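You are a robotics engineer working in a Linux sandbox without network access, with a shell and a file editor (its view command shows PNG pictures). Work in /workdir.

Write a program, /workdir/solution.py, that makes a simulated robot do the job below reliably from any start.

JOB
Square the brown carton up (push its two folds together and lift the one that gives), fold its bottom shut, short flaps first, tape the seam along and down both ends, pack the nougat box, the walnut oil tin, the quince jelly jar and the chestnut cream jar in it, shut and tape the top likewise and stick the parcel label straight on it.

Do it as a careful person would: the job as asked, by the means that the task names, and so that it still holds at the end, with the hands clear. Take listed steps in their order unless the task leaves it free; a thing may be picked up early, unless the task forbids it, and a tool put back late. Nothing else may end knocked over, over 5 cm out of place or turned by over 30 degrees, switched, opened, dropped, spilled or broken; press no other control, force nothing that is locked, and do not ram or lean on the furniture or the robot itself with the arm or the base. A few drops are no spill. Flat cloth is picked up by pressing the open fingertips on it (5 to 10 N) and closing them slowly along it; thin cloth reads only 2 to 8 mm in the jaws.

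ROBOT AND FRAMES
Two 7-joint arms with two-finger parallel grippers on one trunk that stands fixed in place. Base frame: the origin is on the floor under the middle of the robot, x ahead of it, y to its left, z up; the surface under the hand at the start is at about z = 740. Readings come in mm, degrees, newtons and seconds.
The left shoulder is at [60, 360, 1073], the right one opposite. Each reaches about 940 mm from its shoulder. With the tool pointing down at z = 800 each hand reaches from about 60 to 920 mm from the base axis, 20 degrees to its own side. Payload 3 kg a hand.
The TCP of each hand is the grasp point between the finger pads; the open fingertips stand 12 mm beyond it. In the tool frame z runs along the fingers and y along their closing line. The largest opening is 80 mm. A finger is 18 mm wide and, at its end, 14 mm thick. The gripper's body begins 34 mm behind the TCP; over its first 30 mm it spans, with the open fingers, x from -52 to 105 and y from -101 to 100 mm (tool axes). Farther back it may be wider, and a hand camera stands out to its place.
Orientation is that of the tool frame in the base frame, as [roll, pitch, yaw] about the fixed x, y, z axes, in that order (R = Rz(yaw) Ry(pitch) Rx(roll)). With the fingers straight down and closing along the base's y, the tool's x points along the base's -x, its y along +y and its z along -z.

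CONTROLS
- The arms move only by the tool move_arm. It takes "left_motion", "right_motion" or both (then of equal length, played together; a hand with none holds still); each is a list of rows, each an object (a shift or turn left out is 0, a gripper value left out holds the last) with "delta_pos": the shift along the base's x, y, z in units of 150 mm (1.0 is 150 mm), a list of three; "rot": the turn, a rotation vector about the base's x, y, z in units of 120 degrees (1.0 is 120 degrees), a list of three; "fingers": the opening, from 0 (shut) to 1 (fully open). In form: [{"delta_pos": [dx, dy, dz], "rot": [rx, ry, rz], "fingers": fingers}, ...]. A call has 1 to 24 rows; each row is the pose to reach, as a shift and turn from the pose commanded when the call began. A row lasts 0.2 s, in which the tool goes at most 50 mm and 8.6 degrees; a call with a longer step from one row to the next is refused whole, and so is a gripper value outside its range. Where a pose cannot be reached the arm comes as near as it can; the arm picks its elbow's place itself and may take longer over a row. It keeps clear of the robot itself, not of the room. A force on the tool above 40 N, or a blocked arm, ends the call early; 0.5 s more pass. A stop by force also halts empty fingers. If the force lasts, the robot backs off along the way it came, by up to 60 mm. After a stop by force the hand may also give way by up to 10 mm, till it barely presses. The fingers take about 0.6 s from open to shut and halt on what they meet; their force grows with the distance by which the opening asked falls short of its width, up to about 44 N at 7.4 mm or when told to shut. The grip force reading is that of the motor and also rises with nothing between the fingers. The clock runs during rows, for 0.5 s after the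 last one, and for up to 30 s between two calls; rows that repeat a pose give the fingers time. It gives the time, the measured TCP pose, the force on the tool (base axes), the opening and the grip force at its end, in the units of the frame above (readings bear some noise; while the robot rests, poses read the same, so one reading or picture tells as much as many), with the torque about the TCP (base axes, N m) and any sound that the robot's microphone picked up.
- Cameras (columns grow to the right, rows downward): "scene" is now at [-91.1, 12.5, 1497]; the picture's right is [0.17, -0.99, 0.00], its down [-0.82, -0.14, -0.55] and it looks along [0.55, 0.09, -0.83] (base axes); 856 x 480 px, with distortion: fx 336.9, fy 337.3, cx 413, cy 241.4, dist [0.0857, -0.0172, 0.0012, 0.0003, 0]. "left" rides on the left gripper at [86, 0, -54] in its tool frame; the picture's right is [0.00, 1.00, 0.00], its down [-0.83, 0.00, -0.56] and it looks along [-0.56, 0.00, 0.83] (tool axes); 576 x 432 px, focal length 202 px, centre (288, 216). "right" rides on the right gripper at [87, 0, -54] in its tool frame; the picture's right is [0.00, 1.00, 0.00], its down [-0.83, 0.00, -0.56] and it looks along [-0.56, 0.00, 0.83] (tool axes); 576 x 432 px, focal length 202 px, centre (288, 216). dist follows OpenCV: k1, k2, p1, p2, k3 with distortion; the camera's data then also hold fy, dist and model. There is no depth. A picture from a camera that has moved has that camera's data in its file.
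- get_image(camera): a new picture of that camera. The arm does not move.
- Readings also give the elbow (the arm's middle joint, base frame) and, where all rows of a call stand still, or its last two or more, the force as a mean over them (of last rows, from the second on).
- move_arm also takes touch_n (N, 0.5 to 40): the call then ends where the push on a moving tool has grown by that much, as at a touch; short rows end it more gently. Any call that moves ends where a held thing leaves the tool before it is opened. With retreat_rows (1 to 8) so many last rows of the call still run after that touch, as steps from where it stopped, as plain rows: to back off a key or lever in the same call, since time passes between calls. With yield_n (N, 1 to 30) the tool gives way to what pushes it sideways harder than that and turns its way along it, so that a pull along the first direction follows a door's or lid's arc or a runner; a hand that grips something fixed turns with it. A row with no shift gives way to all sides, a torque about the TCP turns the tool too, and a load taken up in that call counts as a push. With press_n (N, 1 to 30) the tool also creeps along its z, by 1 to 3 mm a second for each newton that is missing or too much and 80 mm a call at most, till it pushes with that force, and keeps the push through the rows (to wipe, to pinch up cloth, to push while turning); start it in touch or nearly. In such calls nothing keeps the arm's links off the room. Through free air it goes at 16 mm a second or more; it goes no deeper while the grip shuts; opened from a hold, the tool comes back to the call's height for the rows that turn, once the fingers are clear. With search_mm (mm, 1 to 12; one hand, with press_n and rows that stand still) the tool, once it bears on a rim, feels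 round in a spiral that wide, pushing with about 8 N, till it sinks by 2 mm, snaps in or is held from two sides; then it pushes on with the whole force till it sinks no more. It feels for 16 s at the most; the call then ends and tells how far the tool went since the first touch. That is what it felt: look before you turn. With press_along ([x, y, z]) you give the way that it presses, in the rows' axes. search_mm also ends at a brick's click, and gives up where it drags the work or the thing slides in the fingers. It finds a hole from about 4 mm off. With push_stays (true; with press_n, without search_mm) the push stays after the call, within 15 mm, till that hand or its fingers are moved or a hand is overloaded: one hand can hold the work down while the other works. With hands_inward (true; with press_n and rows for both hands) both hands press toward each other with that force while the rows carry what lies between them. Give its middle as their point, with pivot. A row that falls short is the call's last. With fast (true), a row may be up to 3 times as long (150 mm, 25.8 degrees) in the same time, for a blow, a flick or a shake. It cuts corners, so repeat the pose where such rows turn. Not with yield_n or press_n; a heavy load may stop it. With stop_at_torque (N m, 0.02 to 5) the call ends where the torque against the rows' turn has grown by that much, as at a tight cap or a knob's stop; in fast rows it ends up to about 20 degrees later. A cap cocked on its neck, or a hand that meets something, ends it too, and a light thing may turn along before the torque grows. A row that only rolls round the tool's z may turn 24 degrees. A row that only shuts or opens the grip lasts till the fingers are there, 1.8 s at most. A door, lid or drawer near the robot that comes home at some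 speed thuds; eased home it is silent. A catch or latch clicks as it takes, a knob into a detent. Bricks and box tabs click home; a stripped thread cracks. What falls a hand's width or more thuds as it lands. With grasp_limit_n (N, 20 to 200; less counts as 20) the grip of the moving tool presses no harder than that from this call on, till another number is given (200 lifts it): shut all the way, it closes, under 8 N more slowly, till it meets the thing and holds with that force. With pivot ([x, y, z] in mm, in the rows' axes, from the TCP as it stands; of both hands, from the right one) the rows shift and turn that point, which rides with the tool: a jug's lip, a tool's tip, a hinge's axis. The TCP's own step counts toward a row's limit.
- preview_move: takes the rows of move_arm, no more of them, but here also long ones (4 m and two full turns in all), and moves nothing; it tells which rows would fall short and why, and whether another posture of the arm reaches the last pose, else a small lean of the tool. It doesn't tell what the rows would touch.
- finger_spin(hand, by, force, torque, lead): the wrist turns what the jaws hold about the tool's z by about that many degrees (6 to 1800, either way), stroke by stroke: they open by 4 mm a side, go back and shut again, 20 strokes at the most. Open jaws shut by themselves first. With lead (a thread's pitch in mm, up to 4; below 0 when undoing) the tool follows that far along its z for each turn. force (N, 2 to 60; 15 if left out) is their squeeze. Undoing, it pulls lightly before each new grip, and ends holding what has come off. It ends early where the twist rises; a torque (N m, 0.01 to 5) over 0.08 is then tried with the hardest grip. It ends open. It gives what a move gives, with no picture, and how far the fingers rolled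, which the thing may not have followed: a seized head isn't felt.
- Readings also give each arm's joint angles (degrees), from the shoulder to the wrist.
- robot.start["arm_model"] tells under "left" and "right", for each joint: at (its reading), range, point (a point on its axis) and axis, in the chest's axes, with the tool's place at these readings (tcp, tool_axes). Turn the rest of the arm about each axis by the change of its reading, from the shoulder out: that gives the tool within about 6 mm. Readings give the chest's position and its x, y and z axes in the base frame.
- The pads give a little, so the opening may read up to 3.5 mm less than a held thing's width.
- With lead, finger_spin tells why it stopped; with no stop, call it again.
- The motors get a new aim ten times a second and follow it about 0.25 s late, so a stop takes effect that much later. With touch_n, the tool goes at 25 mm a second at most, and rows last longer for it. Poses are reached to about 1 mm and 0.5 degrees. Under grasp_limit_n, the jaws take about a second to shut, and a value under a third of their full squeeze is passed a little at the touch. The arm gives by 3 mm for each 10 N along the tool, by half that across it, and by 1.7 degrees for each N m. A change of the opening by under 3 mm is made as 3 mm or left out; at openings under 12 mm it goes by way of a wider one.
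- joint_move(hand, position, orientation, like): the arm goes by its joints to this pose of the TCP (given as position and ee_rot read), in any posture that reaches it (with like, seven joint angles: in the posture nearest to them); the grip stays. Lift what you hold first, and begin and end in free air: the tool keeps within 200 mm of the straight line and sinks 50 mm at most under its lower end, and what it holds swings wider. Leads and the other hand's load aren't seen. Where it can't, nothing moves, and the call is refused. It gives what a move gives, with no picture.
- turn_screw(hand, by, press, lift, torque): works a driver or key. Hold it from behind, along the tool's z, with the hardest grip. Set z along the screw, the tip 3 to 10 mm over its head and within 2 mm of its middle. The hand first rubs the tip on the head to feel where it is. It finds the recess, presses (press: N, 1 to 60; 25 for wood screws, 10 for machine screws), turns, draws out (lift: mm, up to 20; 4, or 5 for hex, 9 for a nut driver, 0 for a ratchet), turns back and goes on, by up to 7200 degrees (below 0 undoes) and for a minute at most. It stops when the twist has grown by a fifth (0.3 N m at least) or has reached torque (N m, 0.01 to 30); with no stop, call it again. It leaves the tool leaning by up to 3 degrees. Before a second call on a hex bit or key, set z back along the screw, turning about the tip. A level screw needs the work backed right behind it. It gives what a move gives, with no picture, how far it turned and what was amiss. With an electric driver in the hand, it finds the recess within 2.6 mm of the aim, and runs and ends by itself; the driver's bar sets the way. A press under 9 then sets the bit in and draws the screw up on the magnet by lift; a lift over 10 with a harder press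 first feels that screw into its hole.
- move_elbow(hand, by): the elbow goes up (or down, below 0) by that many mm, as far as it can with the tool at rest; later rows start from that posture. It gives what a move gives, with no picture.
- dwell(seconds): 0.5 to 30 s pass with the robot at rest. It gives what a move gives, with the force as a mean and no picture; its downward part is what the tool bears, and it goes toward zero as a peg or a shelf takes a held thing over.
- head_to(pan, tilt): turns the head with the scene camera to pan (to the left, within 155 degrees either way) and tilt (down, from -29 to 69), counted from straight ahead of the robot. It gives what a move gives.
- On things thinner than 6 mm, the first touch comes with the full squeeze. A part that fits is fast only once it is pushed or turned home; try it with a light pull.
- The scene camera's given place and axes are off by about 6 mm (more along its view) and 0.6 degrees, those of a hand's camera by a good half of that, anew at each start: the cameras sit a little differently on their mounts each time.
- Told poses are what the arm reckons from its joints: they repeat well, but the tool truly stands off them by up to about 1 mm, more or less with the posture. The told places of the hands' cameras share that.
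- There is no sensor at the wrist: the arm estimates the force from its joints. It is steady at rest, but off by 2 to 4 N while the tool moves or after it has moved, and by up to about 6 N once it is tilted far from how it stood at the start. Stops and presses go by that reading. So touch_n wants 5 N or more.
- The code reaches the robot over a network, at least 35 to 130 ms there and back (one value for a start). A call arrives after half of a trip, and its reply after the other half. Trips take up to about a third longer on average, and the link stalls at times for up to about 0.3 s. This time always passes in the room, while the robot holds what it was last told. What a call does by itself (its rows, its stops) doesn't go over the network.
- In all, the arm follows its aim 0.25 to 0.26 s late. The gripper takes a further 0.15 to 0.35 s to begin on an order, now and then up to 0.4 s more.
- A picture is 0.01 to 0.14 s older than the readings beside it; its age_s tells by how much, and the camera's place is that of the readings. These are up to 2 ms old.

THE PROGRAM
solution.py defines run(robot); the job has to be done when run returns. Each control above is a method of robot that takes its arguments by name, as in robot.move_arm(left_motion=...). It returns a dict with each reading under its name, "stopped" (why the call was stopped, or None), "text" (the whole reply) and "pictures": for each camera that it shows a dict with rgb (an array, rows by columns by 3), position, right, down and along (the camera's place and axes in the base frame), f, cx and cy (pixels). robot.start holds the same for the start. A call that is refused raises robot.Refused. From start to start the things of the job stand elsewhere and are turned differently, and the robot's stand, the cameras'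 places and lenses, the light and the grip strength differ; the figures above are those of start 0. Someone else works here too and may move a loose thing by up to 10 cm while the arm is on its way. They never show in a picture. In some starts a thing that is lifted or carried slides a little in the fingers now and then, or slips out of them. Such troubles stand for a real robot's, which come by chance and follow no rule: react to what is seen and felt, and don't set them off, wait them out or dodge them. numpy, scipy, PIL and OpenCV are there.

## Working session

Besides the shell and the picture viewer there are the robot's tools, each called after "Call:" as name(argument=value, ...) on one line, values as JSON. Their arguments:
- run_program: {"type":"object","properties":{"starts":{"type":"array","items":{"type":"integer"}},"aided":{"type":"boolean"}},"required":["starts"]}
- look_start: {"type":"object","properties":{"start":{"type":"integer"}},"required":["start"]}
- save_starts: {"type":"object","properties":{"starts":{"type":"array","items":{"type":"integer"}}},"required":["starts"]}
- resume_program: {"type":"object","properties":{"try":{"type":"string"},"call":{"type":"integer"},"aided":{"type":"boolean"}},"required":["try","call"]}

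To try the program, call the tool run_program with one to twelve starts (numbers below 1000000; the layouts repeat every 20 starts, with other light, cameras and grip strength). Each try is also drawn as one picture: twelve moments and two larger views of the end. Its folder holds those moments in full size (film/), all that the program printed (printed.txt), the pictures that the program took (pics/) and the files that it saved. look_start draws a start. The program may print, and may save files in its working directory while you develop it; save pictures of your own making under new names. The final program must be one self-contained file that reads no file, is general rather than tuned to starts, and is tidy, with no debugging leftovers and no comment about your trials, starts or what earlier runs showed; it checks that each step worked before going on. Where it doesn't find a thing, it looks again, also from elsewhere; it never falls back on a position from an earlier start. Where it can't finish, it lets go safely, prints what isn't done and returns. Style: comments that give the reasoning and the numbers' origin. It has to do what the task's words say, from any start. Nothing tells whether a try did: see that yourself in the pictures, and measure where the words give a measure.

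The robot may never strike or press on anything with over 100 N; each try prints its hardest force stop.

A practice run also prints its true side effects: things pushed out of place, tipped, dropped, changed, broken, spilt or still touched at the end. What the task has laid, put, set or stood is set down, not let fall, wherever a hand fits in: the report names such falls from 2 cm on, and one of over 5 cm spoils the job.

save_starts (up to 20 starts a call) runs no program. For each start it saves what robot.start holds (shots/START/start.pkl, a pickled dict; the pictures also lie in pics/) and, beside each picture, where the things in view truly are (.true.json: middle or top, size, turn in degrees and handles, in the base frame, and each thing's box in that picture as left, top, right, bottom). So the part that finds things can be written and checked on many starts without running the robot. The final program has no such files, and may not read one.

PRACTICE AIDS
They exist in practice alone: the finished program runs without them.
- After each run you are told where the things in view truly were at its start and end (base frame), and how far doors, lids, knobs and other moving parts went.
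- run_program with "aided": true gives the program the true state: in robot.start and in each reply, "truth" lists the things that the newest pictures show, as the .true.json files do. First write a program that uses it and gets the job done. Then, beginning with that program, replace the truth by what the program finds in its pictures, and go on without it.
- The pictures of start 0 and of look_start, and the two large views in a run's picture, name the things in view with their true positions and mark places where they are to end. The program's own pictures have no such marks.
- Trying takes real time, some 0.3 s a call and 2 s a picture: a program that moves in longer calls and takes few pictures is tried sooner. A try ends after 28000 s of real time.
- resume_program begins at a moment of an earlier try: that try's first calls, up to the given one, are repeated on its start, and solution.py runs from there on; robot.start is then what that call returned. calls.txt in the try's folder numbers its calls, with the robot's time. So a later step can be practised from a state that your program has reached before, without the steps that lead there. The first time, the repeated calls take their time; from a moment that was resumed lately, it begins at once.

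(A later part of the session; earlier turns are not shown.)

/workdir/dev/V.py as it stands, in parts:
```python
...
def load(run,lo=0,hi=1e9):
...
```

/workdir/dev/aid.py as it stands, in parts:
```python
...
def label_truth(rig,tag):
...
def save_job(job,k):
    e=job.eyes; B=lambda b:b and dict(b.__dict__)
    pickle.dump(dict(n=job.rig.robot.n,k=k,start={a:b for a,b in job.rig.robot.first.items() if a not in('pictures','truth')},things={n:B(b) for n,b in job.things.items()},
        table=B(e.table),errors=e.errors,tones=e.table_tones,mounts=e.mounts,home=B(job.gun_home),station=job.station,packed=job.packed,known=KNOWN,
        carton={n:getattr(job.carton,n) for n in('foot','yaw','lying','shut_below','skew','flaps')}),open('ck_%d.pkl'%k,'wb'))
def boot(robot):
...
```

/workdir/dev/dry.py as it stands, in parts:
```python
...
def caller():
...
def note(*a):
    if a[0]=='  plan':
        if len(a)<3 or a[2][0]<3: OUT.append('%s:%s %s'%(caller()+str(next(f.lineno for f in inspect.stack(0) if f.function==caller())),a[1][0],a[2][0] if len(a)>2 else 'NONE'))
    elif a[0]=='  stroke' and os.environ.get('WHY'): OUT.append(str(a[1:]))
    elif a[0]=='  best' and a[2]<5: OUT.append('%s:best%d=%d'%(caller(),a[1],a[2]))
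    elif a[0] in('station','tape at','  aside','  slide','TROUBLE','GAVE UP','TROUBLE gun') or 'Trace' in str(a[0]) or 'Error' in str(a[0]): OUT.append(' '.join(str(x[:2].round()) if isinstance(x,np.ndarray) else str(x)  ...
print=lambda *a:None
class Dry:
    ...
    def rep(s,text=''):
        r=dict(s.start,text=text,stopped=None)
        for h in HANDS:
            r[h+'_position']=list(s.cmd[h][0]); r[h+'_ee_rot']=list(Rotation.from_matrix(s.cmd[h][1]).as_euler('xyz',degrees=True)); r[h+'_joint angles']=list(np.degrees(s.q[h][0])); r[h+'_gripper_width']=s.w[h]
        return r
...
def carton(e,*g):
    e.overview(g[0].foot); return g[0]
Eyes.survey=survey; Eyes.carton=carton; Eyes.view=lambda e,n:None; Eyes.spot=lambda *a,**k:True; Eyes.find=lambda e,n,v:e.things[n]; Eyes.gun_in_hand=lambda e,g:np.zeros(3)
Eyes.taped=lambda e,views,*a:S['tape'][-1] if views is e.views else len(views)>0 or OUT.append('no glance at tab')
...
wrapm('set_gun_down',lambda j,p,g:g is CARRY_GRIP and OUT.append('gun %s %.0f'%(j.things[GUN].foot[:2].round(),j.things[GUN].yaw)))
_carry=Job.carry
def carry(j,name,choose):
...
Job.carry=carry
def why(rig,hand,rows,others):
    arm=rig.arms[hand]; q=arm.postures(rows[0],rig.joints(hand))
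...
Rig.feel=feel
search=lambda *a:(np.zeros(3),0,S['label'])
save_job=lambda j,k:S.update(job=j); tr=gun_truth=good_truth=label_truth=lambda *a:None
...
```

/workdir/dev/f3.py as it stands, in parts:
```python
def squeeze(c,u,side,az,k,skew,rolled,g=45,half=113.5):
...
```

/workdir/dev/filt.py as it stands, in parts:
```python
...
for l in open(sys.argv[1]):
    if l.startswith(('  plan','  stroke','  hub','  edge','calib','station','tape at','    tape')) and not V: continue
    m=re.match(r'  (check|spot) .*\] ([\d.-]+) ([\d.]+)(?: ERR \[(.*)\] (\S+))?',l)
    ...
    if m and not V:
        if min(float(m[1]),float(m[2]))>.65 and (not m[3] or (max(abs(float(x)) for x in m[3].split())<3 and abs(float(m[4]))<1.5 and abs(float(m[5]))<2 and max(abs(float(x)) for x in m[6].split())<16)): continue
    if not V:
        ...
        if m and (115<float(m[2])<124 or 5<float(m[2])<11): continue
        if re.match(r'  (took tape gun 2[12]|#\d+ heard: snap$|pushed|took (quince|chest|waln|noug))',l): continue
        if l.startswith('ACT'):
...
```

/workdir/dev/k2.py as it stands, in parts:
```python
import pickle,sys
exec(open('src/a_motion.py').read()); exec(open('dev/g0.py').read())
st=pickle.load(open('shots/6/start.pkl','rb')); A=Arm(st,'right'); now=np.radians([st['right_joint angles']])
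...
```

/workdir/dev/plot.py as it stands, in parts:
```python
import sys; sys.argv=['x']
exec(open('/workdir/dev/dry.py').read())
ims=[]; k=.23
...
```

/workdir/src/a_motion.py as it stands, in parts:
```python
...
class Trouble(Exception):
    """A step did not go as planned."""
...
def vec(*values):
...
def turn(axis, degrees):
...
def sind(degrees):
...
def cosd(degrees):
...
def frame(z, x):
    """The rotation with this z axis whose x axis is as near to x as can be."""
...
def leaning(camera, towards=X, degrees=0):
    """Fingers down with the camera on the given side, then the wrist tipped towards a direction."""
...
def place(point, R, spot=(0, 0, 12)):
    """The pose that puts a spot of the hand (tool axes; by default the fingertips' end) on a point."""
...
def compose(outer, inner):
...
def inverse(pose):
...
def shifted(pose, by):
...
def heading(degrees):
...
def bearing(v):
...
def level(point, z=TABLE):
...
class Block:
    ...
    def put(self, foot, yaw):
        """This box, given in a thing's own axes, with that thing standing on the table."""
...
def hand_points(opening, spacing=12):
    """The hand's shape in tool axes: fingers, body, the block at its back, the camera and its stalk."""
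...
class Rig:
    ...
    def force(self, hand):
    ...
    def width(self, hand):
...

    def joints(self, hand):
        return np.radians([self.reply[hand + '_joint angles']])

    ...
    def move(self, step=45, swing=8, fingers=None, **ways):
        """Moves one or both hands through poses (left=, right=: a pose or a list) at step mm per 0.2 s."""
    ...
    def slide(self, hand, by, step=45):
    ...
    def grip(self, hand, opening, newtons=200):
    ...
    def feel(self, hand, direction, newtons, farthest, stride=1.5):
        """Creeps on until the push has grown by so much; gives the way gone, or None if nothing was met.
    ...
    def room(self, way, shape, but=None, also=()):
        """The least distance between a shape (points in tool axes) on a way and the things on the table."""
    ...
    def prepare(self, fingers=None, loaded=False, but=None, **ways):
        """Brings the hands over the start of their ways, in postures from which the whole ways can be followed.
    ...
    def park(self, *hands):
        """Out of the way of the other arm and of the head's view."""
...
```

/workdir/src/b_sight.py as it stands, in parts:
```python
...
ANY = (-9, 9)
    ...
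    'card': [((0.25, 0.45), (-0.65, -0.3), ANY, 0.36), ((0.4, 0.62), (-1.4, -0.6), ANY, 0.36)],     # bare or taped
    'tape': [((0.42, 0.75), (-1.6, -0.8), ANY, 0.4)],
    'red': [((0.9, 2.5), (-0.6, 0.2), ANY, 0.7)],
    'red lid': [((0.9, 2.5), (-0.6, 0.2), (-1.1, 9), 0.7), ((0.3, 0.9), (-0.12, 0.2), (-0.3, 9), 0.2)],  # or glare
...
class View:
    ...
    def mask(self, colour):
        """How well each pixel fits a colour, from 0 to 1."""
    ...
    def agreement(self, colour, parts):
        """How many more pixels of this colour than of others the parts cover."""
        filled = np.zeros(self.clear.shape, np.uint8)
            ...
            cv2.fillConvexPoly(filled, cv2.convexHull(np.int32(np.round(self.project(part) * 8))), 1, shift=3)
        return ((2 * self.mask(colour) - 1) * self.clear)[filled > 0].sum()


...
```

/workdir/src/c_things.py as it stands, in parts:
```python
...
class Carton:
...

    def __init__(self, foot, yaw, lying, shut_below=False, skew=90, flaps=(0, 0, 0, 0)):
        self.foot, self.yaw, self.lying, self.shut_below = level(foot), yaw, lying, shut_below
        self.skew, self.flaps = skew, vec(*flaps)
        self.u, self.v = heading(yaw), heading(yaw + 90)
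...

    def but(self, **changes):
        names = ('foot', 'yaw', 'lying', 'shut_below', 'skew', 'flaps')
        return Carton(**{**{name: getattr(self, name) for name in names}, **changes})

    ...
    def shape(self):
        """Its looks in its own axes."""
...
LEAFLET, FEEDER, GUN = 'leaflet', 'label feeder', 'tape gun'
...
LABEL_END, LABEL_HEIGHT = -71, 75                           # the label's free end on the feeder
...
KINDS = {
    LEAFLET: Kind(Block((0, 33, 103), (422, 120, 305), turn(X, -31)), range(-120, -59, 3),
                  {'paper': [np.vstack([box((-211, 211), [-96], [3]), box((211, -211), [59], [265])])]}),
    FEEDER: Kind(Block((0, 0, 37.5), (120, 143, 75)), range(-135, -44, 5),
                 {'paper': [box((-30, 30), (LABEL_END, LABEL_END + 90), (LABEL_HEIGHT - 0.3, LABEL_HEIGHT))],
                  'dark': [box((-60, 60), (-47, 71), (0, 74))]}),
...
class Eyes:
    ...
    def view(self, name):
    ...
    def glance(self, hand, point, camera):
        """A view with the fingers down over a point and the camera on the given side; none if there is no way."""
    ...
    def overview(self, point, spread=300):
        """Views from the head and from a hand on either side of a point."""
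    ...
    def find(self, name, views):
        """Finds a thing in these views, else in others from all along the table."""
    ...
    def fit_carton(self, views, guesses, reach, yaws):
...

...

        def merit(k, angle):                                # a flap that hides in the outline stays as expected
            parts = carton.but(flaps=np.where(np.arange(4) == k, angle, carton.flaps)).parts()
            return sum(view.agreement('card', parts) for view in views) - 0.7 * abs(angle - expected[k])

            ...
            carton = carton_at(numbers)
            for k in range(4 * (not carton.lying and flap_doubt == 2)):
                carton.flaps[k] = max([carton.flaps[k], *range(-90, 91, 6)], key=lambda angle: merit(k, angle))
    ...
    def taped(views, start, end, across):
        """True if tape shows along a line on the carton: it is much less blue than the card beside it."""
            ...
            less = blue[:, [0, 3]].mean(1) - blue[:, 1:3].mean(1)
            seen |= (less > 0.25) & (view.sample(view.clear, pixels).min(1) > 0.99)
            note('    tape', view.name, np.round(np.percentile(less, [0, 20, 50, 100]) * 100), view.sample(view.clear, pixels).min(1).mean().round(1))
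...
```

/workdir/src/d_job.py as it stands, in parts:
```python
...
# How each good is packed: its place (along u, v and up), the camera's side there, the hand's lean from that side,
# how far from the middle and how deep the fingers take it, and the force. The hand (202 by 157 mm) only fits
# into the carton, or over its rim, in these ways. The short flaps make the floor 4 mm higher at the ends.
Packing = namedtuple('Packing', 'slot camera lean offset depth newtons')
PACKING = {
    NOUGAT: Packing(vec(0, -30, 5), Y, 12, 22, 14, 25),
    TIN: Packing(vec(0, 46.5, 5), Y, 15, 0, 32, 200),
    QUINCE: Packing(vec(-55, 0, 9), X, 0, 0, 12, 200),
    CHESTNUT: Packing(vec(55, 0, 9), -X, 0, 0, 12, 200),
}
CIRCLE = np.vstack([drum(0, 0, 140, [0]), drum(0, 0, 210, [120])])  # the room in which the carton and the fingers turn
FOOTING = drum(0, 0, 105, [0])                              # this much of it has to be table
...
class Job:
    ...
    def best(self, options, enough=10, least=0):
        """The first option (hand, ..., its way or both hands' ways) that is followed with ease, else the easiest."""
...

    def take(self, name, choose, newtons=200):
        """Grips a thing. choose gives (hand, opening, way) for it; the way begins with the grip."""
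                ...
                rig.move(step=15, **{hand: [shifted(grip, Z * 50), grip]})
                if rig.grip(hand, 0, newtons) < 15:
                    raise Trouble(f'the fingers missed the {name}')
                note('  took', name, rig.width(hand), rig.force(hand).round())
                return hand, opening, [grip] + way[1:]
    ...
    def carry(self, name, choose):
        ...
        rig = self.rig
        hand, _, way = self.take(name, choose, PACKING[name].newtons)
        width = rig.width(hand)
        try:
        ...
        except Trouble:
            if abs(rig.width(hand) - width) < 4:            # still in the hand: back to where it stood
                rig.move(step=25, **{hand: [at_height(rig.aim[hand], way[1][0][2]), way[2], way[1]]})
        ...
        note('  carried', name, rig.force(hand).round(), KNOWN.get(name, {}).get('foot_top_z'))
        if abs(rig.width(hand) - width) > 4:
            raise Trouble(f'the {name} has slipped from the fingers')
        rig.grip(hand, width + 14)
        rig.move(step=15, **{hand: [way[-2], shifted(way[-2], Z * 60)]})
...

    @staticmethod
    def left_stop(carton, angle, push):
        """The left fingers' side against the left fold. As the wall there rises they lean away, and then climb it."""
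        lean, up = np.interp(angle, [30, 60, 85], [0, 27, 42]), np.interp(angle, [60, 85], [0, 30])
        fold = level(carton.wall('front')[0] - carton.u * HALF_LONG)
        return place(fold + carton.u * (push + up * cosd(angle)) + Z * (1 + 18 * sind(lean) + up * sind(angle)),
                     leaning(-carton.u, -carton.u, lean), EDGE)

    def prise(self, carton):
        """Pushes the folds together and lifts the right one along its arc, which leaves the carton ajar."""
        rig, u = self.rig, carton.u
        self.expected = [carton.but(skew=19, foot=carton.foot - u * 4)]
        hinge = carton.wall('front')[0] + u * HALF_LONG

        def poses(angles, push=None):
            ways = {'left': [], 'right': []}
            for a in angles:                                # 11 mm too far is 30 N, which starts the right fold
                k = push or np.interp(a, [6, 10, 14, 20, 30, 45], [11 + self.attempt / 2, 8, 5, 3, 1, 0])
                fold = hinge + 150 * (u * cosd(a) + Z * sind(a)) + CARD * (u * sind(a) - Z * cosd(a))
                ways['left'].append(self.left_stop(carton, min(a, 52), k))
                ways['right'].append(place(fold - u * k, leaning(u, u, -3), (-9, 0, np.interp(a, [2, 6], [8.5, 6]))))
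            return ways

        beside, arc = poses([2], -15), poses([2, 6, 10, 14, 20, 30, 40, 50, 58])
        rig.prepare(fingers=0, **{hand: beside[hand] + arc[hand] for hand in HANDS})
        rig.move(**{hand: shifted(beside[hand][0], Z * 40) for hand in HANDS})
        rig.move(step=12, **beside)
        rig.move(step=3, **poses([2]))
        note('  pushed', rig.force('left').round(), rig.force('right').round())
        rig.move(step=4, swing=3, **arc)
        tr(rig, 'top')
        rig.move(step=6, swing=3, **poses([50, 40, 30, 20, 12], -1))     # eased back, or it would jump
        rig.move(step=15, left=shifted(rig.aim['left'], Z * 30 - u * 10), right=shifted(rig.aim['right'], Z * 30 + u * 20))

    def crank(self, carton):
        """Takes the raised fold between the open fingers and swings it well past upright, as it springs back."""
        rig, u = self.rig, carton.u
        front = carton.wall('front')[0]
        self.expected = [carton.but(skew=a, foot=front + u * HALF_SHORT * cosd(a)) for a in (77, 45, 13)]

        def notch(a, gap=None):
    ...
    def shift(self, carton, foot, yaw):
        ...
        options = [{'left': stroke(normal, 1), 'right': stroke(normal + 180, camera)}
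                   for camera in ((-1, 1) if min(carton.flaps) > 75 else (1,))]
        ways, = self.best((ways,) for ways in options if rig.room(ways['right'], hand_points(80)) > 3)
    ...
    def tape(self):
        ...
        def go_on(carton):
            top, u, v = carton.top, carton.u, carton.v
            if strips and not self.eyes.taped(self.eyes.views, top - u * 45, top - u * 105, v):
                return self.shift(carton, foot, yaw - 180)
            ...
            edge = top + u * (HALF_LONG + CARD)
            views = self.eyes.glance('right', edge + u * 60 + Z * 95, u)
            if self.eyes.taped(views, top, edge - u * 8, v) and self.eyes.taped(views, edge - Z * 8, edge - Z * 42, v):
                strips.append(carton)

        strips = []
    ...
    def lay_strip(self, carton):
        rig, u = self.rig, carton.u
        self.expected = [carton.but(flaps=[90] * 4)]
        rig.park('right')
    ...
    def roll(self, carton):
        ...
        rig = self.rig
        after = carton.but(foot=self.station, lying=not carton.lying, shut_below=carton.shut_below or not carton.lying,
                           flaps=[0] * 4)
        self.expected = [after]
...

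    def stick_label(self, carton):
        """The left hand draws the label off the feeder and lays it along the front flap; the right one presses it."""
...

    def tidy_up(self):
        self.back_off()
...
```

```bash
cd /workdir && python3 - <<'E'
import re
def sub(path,old,new,count=1):
    s=open(path).read(); assert s.count(old)>=1,(path,old); open(path,'w').write(s.replace(old,new,count))
B,C,D='src/b_sight.py','src/c_things.py','src/d_job.py'
sub(B,"""    'tape': [((0.42, 0.75), (-1.6, -0.8), ANY, 0.4)],\n""","")
sub(B,'''"""How many more pixels of this colour than of others the parts cover."""''','''"""How many more pixels of this colour than of others the parts cover; doubtful ones count against."""''')
sub(B,"(2 * self.mask(colour) - 1) * self.clear","(2 * self.mask(colour) - 1.2) * self.clear")
sub(C,"""shut_below=False, skew=90, flaps=(0, 0, 0, 0)):
        self.foot, self.yaw, self.lying, self.shut_below = level(foot), yaw, lying, shut_below
        self.skew, self.flaps = skew, vec(*flaps)""","""shut_below=False, shut_above=False, skew=90, flaps=(0, 0, 0, 0)):
        self.foot, self.yaw, self.lying, self.skew = level(foot), yaw, lying, skew
        self.shut_below, self.shut_above, self.flaps = shut_below, shut_above, vec(*[90] * 4 if shut_above else flaps)""")
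sub(C,"names = ('foot', 'yaw', 'lying', 'shut_below', 'skew', 'flaps')","names = ('foot', 'yaw', 'lying', 'shut_below', 'shut_above', 'skew', 'flaps')")
sub(C,"- 0.7 * abs(angle - expected[k])","- 2.5 * abs(angle - expected[k])")
sub(C,"range(4 * (not carton.lying and flap_doubt == 2))","range(4 * (flap_doubt == 2 and not carton.lying and not carton.shut_above))")
sub(C,"(less > 0.25)","(less > 0.18)")
sub(D,"if min(carton.flaps) > 75 else","if carton.shut_above else")
sub(D,"""            views = self.eyes.glance('right', edge + u * 60 + Z * 95, u)
            if self.eyes.taped(views, top, edge - u * 8, v) and self.eyes.taped(views, edge - Z * 8, edge - Z * 42, v):
                strips.append(carton)
""","""            near, far = eyes.glance('right', edge + u * 60 + Z * 95, u), eyes.overview(carton.foot)
            beside = near + [view for view in far if view.name == 'right']            # only these see the end wall
            if eyes.taped(near + far, top, edge - u * 8, v) and eyes.taped(beside, edge - Z * 8, edge - Z * 42, v):
                strips.append(carton)
                self.carton = carton.but(shut_above=True)
""")
sub(D,"""            top, u, v = carton.top, carton.u, carton.v
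            if strips and not self.eyes.taped(self.eyes.views, top - u * 45, top - u * 105, v):""","""            eyes, top, u, v = self.eyes, carton.top, carton.u, carton.v
            if strips and not eyes.taped(eyes.views, top - u * 45, top - u * 105, v):""")
sub(D,"self.expected = [carton.but(flaps=[90] * 4)]","self.expected = [carton.but(shut_above=True)]")
sub(D,"""shut_below=carton.shut_below or not carton.lying,
                           flaps=[0] * 4)""","""shut_below=carton.shut_below or not carton.lying,
                           shut_above=False, flaps=[0] * 4)""")
# nougat grip
sub(D,"""how far from the middle and how deep the fingers take it, and the force. The hand""","""and how far from the middle and how deep the fingers take it. The hand""")
sub(D,"'slot camera lean offset depth newtons'","'slot camera lean offset depth'")
sub(D,"22, 14, 25),","22, 14),"); sub(D,"0, 32, 200),","0, 32),"); sub(D,"0, 12, 200),","0, 12),",2)
sub(D,"def take(self, name, choose, newtons=200):","def take(self, name, choose):")
sub(D,"if rig.grip(hand, 0, newtons) < 15:","if not 15 < rig.grip(hand, *SQUEEZE.get(name, (0, 200))) < opening - 3 or rig.squeeze(hand) < 5:")
sub(D,"note('  took', name, rig.width(hand), rig.force(hand).round())","note('  took', name, rig.width(hand), rig.squeeze(hand), rig.force(hand).round())")
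sub(D,"self.take(name, choose, PACKING[name].newtons)\n        width = rig.width(hand)","self.take(name, choose)\n        width, thing = rig.width(hand), self.things[name]")
sub(D,"""CIRCLE = np""","""SQUEEZE = {NOUGAT: (41, 20)}                                # the thin box gives by 3 mm under the gentlest grip, 20 N
CIRCLE = np""")
sub(D,"""        if abs(rig.width(hand) - width) > 4:
            raise Trouble(f'the {name} has slipped from the fingers')
""","""        if abs(rig.width(hand) - width) > 4 or rig.squeeze(hand) < 5:
            raise Trouble(f'the {name} has slipped from the fingers')
        foot, axes = compose(compose(way[-1], inverse(way[0])), (thing.foot, turn(Z, thing.yaw)))
        self.things[name] = KINDS[name].body.put(foot, bearing(axes[:, 0]))
""")
sub(D,"if abs(rig.width(hand) - width) < 4:            # still","if abs(rig.width(hand) - width) < 4 and rig.squeeze(hand) > 5:      # still")
sub('src/a_motion.py',"""    def joints(self, hand):""","""    def squeeze(self, hand):
        return self.reply[hand + '_grasp_force']

    def joints(self, hand):""")
s=open(D).read(); a=s.index("    def stick_label"); b=s.index("    def tidy_up")
s=s[:a]+'''    @staticmethod
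    def label_way(carton, feeder, middle, camera, askew):
        """The left hand's way from the label's end to where it lies. It may come askew in the label's plane."""
        def held(point, forward, slope):
            R = frame(forward * cosd(slope) - Z * sind(slope), np.cross(forward, Z) * camera) @ turn(Y, askew * camera)
            return place(point, R)

        into, u = heading(feeder.yaw + 90), carton.u
        end = feeder.foot + into * (LABEL_END + 16 - abs(askew) / 15) + Z * (LABEL_HEIGHT + 6)
        draw = [held(end + into * along + Z * up, into, 35) for along, up in ((-50, 10), (0, 0), (-90, 36), (-90, 150))]
        spots = (-13, 120), (-13, 66), (-13, 52), (-17, 46), (-21, 40), (-48, 40), (-68, 45), (-130, 80), (-130, 160)
        return draw + [held(middle + u * (along - abs(askew) / 4) + Z * up, u, 48) for along, up in spots]

    def stick_label(self, carton):
        """The left hand draws the label off the feeder and lays it along a long flap; the right one presses it."""
        rig, eyes, u = self.rig, self.eyes, carton.u

        def dab(along):
            rig.move(right=place(middle + u * along + Z * 20, leaning(u, u, 25), (9, 0, 12)))
            rig.slide('right', -Z * 16, step=6)
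            rig.feel('right', -Z, 8, 12)

        rig.park('right')
        views = eyes.glance('left', level(self.things[FEEDER].foot - X * 70, 940), -X) or eyes.views
        feeder = eyes.find(FEEDER, views)
        if search(views, {'paper': KINDS[FEEDER].shape['paper']}, feeder.foot, 10, [feeder.yaw])[2] < 0.3:
            raise Trouble('the label is not on its feeder')
        middles = [carton.top + carton.v * side for side in (-37, 37)]    # of a long flap, as the leaflet shows it
        options = [('left', middle, self.label_way(carton, feeder, middle, camera, askew))
                   for askew, camera, middle in product((0, -25, -38, 25), (1, -1), middles)]
        _, middle, way = self.best((o for o in options if rig.room(o[2], hand_points(50), FEEDER) > 3), 8)
        note('  option', [o[2] is way for o in options].index(True))
        rig.prepare(fingers=50, but=FEEDER, left=way)
        rig.move(left=way[0])
        rig.move(left=way[1], step=8)
        rig.grip('left', 0)
        label_truth(rig, 'pinched')
        rig.move(left=way[2], step=5)
        label_truth(rig, 'drawn')
        rig.move(left=way[3:5], step=20, swing=5)
        rig.move(left=way[5], step=12)
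        rig.move(left=way[6:9], step=4)
        label_truth(rig, 'laid')
        start = place(middle + u * 150 + Z * 100, leaning(u, u, 25))
        rig.prepare(fingers=14, right=[start, shifted(start, -u * 112 - Z * 100)])
        rig.move(right=start)
        dab(38)                                             # now that it sticks there, it peels off the lower finger
        rig.grip('left', 16)
        rig.move(left=way[9:11], step=4)
        rig.move(left=way[11:], step=15)
        rig.park('left')
        for along in (12, -14, -38):
            rig.slide('right', Z * 20, step=10)
            dab(along)
        rig.slide('right', Z * 40, step=10)
        label_truth(rig, 'dabbed')

'''+s[b:]
open(D,'w').write(s)
sub('dev/aid.py',"('foot','yaw','lying','shut_below','skew','flaps')","('foot','yaw','lying','shut_below','shut_above','skew','flaps')")
sub('dev/dry.py',"search=lambda *a:(np.zeros(3),0,S['label'])","search=lambda *a:(np.zeros(3),0,S['label'] or a[3]==10)")
sub('dev/dry.py',"r[h+'_gripper_width']=s.w[h]","r[h+'_gripper_width']=s.w[h]; r[h+'_grasp_force']=20")
sub('dev/dry.py',"elif a[0] in('station',","elif a[0]=='  best' and caller()=='stick_label': OUT.append('label ease %d'%a[2])\n    elif a[0] in('  option','station',")
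s=open('dev/dry.py').read(); a=s.index("_carry=Job.carry"); b=s.index("def why("); open('dev/dry.py','w').write(s[:a]+s[b:])
E
grep -n "views is e.views" dev/dry.py; python3 -c "
import pickle,numpy as np
s=pickle.load(open('/workdir/shots/0/start.pkl','rb')); print(np.round(s['arm_model']['left']['range']).tolist())"; dev/dd 0 1 2 3 4 5 6 7 8 9
```

```text
62:Eyes.taped=lambda e,views,*a:S['tape'][-1] if views is e.views else len(views)>0 or OUT.append('no glance at tab')
[[-164.0, 164.0], [-99.0, 99.0], [-164.0, 164.0], [6.0, 174.0], [-164.0, 164.0], [-33.0, 179.0], [-209.0, 119.0]]
0 (21s): station [ 460. -280.] table; gun [ 690. -710.] -140; tape at [ 460. -170.] -60; Traceback (most recent call last):
  File "<string>", line 1909, in run
  File "/workdir/dev/dry.py", line 65, in g
    def g(job,*a): r=f(job,*a); after(job,*a); return r
                     ~^^^^^^^^
  File "<string>", line 1540, in tape
  File "<string>", line 1013, in achieve
  File "<string>", line 1534, in go_on
AttributeError: 'NoneType' object has no attribute 'name'
 | HITS {}
2 (16s): station [ 500. -250.] table; gun [ 590. -730.] -165; tape at [ 500. -170.] -60; Traceback (most recent call last):
  File "<string>", line 1909, in run
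  File "/workdir/dev/dry.py", line 65, in g
    def g(job,*a): r=f(job,*a); after(job,*a); return r
                     ~^^^^^^^^
  File "<string>", line 1540, in tape
  File "<string>", line 1013, in achieve
  File "<string>", line 1534, in go_on
AttributeError: 'NoneType' object has no attribute 'name'
 | HITS {}
4 (16s): station [ 480. -250.] table; gun [ 440. -750.] -165; tape at [ 480. -170.] -60; Traceback (most recent call last):
  File "<string>", line 1909, in run
  File "/workdir/dev/dry.py", line 65, in g
    def g(job,*a): r=f(job,*a); after(job,*a); return r
                     ~^^^^^^^^
  File "<string>", line 1540, in tape
  File "<string>", line 1013, in achieve
  File "<string>", line 1534, in go_on
AttributeError: 'NoneType' object has no attribute 'name'
 | HITS {}
6 (15s): station [ 500. -280.] table; gun [ 460. -780.] -165; tape at [ 500. -170.] -60; Traceback (most recent call last):
  File "<string>", line 1909, in run
  File "/workdir/dev/dry.py", line 65, in g
    def g(job,*a): r=f(job,*a); after(job,*a); return r
                     ~^^^^^^^^
  File "<string>", line 1540, in tape
  File "<string>", line 1013, in achieve
  File "<string>", line 1534, in go_on
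AttributeError: 'NoneType' object has no attribute 'name'
 | HITS {}
8 (18s): station [ 500. -260.] table;   aside walnut oil tin;   aside quince jelly jar; gun [ 460. -760.] -165; tape at [ 500. -170.] -60; Traceback (most recent call last):
  File "<string>", line 1909, in run
  File "/workdir/dev/dry.py", line 65, in g
    def g(job,*a): r=f(job,*a); after(job,*a); return r
                     ~^^^^^^^^
  File "<string>", line 1540, in tape
  File "<string>", line 1013, in achieve
  File "<string>", line 1534, in go_on
AttributeError: 'NoneType' object has no attribute 'name'
 | HITS {}
1 (22s): station [ 380. -260.] table;   aside walnut oil tin;   aside chestnut cream jar; gun [ 350. -810.] -140; roll:best4=4; tape at [ 380. -120.] -60; Traceback (most recent call last):
  File "<string>", line 1909, in run
  File "/workdir/dev/dry.py", line 65, in g
    def g(job,*a): r=f(job,*a); after(job,*a); return r
                     ~^^^^^^^^
  File "<string>", line 1540, in tape
  File "<string>", line 1013, in achieve
  File "<string>", line 1534, in go_on
AttributeError: 'NoneType' object has no attribute 'name'
 | HITS {}
3 (16s): station [ 500. -280.] table; gun [ 510. -780.] -165; tape at [ 500. -170.] -60; Traceback (most recent call last):
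  File "<string>", line 1909, in run
  File "/workdir/dev/dry.py", line 65, in g
    def g(job,*a): r=f(job,*a); after(job,*a); return r
                     ~^^^^^^^^
  File "<string>", line 1540, in tape
  File "<string>", line 1013, in achieve
  File "<string>", line 1534, in go_on
AttributeError: 'NoneType' object has no attribute 'name'
 | HITS {}
5 (17s): station [ 460. -370.] table;   aside walnut oil tin; gun [ 420. -870.] -165; tape at [ 460. -190.] -60; Traceback (most recent call last):
  File "<string>", line 1909, in run
  File "/workdir/dev/dry.py", line 65, in g
    def g(job,*a): r=f(job,*a); after(job,*a); return r
                     ~^^^^^^^^
  File "<string>", line 1540, in tape
  File "<string>", line 1013, in achieve
  File "<string>", line 1534, in go_on
AttributeError: 'NoneType' object has no attribute 'name'
 | HITS {}
7 (16s): station [ 490. -270.] table; gun [ 580. -750.] -165; tape at [ 490. -170.] -60; Traceback (most recent call last):
  File "<string>", line 1909, in run
  File "/workdir/dev/dry.py", line 65, in g
    def g(job,*a): r=f(job,*a); after(job,*a); return r
                     ~^^^^^^^^
  File "<string>", line 1540, in tape
  File "<string>", line 1013, in achieve
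  File "<string>", line 1534, in go_on
AttributeError: 'NoneType' object has no attribute 'name'
 | HITS {}
9 (15s): station [ 490. -260.] table; gun [ 500. -760.] -165; tape at [ 490. -170.] -60; Traceback (most recent call last):
  File "<string>", line 1909, in run
  File "/workdir/dev/dry.py", line 65, in g
    def g(job,*a): r=f(job,*a); after(job,*a); return r
                     ~^^^^^^^^
  File "<string>", line 1540, in tape
  File "<string>", line 1013, in achieve
  File "<string>", line 1534, in go_on
AttributeError: 'NoneType' object has no attribute 'name'
 | HITS {}
```

```bash
cd /workdir && sed -i 's/Eyes.view=lambda e,n:None/Eyes.view=lambda e,n:namedtuple("V","name")(n)/' dev/dry.py && sed -i 's/| cut -c1-900/| grep -v "^  " | sed "s, table;,;,; s,  *, ,g; s, | HITS {},,; s,\\. , ,g" | cut -c1-420/' dev/dd && dev/dd 0 1 2 3 4 5 6 7 8 9
```

```text
0 (58s): station [ 460 -280.]; gun [ 690 -710.] -140; tape at [ 460 -170.] -60; stow:best0=0; aside nougat box; label ease 21; option 4; gun [ 402 -414.] 13
2 (53s): station [ 500 -250.]; gun [ 590 -730.] -165; tape at [ 500 -170.] -60; label ease 21; option 4; gun [ 475 -437.] 16
4 (84s): station [ 480 -250.]; gun [ 440 -750.] -165; tape at [ 480 -170.] -60; stow:best0=0; aside nougat box; move_good:best0=0; aside walnut oil tin; aside quince jelly jar; slide [-71 -24.]; label ease 15; option 4; gun [ 420 -479.] 13
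6 (50s): station [ 500 -280.]; gun [ 460 -780.] -165; tape at [ 500 -170.] -60; label ease 20; option 4; gun [ 514 -526.] 10
8 (54s): station [ 500 -260.]; aside walnut oil tin; aside quince jelly jar; gun [ 460 -760.] -165; tape at [ 500 -170.] -60; stow:best0=0; aside nougat box; label ease 21; option 4; gun [ 551 -581.] 8
1 (67s): station [ 380 -260.]; aside walnut oil tin; aside chestnut cream jar; gun [ 350 -810.] -140; roll:best4=4; tape at [ 380 -120.] -60; stow:best0=0; aside nougat box; move_good:best0=0; slide [ 11 -142.]; tape at [ 380 -100.] -50; label ease 8; option 0; gun [ 401 -617.] 13
3 (53s): station [ 500 -280.]; gun [ 510 -780.] -165; tape at [ 500 -170.] -60; label ease 20; option 4; gun [ 577 -506.] 1
5 (69s): station [ 460 -370.]; aside walnut oil tin; gun [ 420 -870.] -165; tape at [ 460 -190.] -60; stow:best4=4; aside nougat box; move_good:best0=0; slide [ 60 -123.]; label ease 9; option 2; gun [ 429 -592.] 26
7 (52s): station [ 490 -270.]; gun [ 580 -750.] -165; tape at [ 490 -170.] -60; label ease 21; option 4; gun [ 484 -509.] 33
9 (53s): station [ 490 -260.]; gun [ 500 -760.] -165; tape at [ 490 -170.] -60; stow:best0=0; aside nougat box; move_good:best0=0; slide [ -7 156.]; label ease 20; option 4; gun [ 562 -524.] 11
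```

```bash
cd /workdir && dev/dd 10 11 12 13 14 15 16 17 18 19 | sed 's/gun \[[^]]*\] [-0-9]*;\?//g; s/station//'; python3 - <<'E'
s=open('/workdir/dev/filt.py').read()
s=s.replace("""m=re.match(r'  carton .*\\] ([\\d.-]+) ([\\d.]+)(?: ERR \\[(.*)\\] (\\S+) (\\S+) \\[(.*)\\])?',l)""","""m=re.match(r'  carton \\[[^]]*\\] ([\\d.-]+) ([\\d.]+)(?: ERR \\[([^]]*)\\] (\\S+) (\\S+) \\[([^]]*)\\])?',l)""")
s=s.replace(">.65 and",">.58 and").replace("m[3].split())<3 and","m[3].split())<3.6 and").replace("<2 and max(abs(float(x)) for x in m[6].split())<16","<2.5 and max(abs(float(x))*(abs(abs(float(x))-90)>4) for x in m[6].split()[::2])<14")
s=s.replace("""m=re.match(r'  (check|spot) .*\\] ([\\d.-]+)""","""m=re.match(r'  (check|spot) [^]]*\\] ([\\d.-]+)""")
s=s.replace("took (quince|chest|waln|noug)","took (quince|chest|waln)")
s=s.replace("""    if l.startswith(('  plan',""","""    if l.startswith(('==','  carried','    label p','    label dr','    label l','  plan',""")
open('/workdir/dev/filt.py','w').write(s)
E
python3 dev/filt.py runs/086_start4/log.txt | head -40
```

```text
10 (48s):  [ 500 -260.]; aside walnut oil tin;  tape at [ 500 -170.] -60; label ease 14; option 4; 
12 (59s):  [ 500 -240.];  tape at [ 500 -170.] -60; stow:best0=0; aside nougat box; move_good:best0=0; slide [ -21 -144.]; label ease 11; option 8; 
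14 (63s):  [ 480 -350.];  tape at [ 480 -170.] -60; stow:best0=0; aside nougat box; move_good:best0=0; slide [ 131 -165.]; label ease 21; option 4;  | HITS {'move_good/labe': 2}
16 (53s):  [ 480 -250.];  tape at [ 480 -170.] -60; stow:best0=0; aside nougat box; move_good:best0=0; slide [ 5 23.]; label ease 15; option 4; 
18 (57s):  [ 510 -290.];  tape at [ 510 -170.] -60; stow:best0=0; aside nougat box; move_good:best0=0; slide [-18 14.]; label ease 20; option 4;  | HITS {'move_good/labe': 2}
11 (57s):  [ 500 -340.];  tape at [ 500 -170.] -60; label ease 21; option 4; 
13 (50s):  [ 500 -200.]; aside nougat box; aside quince jelly jar;  tape at [ 500 -170.] -60; stow:best0=0; label ease 21; option 4; 
15 (48s):  [ 490 -200.]; aside nougat box; move_good:best0=0; slide [ 0 220.]; aside quince jelly jar;  tape at [ 490 -170.] -60; stow:best0=0; label ease 22; option 2;  | HITS {'crank/labe': -2}
17 (48s):  [ 500 -210.];  tape at [ 500 -170.] -60; stow:best24=4; label ease 20; option 4; 
19 (67s):  [ 610 -230.]; aside walnut oil tin; aside quince jelly jar; aside chestnut cream jar;  tape at [ 610 -170.] -60; stow:best0=0; aside nougat box; move_good:best0=0; slide [ -18 -142.]; stow:best12=0; stow:best24=2; stow:best24=0; label ease 14; option 2; 
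square the carton up #76; #99; #120; #148; fold the short flaps #168; fold the long flaps #202; tape the seam #233; #255; #322;   carton [ 451 -157.1 -108.5 89.5 58 84.9 91 63.9] 0.81 0.74 ERR [1.5 1.1] 0.5 -0.4 [-32 -4.8 1 -25.8]
#342; #362; #382; turn the carton over #451; #471; #490; bend the long flaps #508; TROUBLE bend the long flaps left hand out of reach, approached as far as the arm can: row 2 (row 2: the arm would meet the other arm; short by 7.0 mm and 1.0 degrees)
#539; pack the nougat box #567;   aside nougat box
  aside walnut oil tin
  MOVED #572 walnut oil tin [371, 79, 773] [351, 99, 773]
  MOVED #573 walnut oil tin [351, 99, 773] [335, 116, 773]
  #583 STOP row 1 (right hand): the held thing left the tool; the commanded pose is now the measured one
TROUBLE pack the nougat box row 1 (right hand): the held thing left the tool; the commanded pose is now the measured one
#594;   aside nougat box
  slide [ -2.6 -165.4 0 ]
  MOVED #607 nougat box [411, 174, 756] [409, 10, 757]
#618;   took nougat box 42.5 [-2 2 2.]
    packed nougat box [ 0.1 -30.7 21 ] 179.0 0 [743, 778]
pack the walnut oil tin #643;     packed walnut oil tin [-0.4 46.2 37 ] 180.0 0 [743, 810]
pack the quince jelly jar #668;     packed quince jelly jar [-55.1 1.5 38 ] 154.0 0 [747, 809]
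pack the chestnut cream jar #693;     packed chestnut cream jar [52.9 2.3 38 ] -100.0 0 [747, 809]
bend the long flaps #718; TROUBLE bend the long flaps left hand out of reach, approached as far as the arm can: row 6 (row 6: the arm would meet the other arm; short by 42.0 mm and 2.0 degrees)
#749; fold the short flaps #777; fold the long flaps #811; tape the seam #842; #864;   MOVED #887 red tape gun [620, -408, 889] [611, -392, 889]
#933; #953;   carton [ 495.1 -172.8 -20.1 90.5 92.9 49.1 50.7 89.4] 0.8 0.76 ERR [2.1 0.2] -0.1 0.7 [ 2.9 -40.6 -39.2 -0.3]
#973; TROUBLE tape the seam neither arm finds a way
  carton [ 495.1 -173.4 -20 90.5 92.4 47.2 50.5 89.4] 0.8 0.78 ERR [ 2.1 -0.4] -0.0 0.7 [ 2.4 -42.5 -39.4 -0.3]
#981; TROUBLE tape the seam neither arm finds a way
  carton [ 495.2 -173 -20 90.5 92.8 47 51.8 89.4] 0.8 0.78 ERR [ 2.2 -0 ] 0.0 0.7 [ 2.8 -42.7 -38.1 -0.3]
#989; TROUBLE tape the seam neither arm finds a way
  carton [ 495 -173.3 -20 90.9 92.3 46.7 45.8 89.4] 0.8 0.77 ERR [ 2 -0.3] 0.0 1.1 [ 2.3 -43 -44.1 -0.3]
#997; TROUBLE tape the seam neither arm finds a way
  carton [ 495.4 -173.1 -20.1 90.3 92.4 47.2 50.6 89.4] 0.79 0.76 ERR [ 2.4 -0.1] -0.1 0.5 [ 2.4 -42.5 -39.3 -0.3]
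#1005; TROUBLE tape the seam neither arm finds a way
  carton [ 495.3 -173.1 -20.1 90.6 92.2 47.1 50.4 89.4] 0.8 0.78 ERR [ 2.3 -0.1] -0.1 0.8 [ 2.2 -42.6 -39.5 -0.3]
#1013; TROUBLE tape the seam neither arm finds a way
  carton [ 495.4 -173.1 -20.1 90.3 87.1 47.9 50.5 89.4] 0.8 0.76 ERR [ 2.4 -0.1] -0.1 0.5 [ -2.9 -41.8 -39.4 -0.3]
#1021; TROUBLE tape the seam neither arm finds a way
  carton [ 495 -173 -20 90.3 92.8 47.4 50.4 89.4] 0.8 0.77 ERR [2 0.] -0.0 0.5 [ 2.8 -42.3 -39.5 -0.3]
GAVE UP could not tape the seam
```

```bash
cd /workdir && dev/rs
```

```text
(no output)
```

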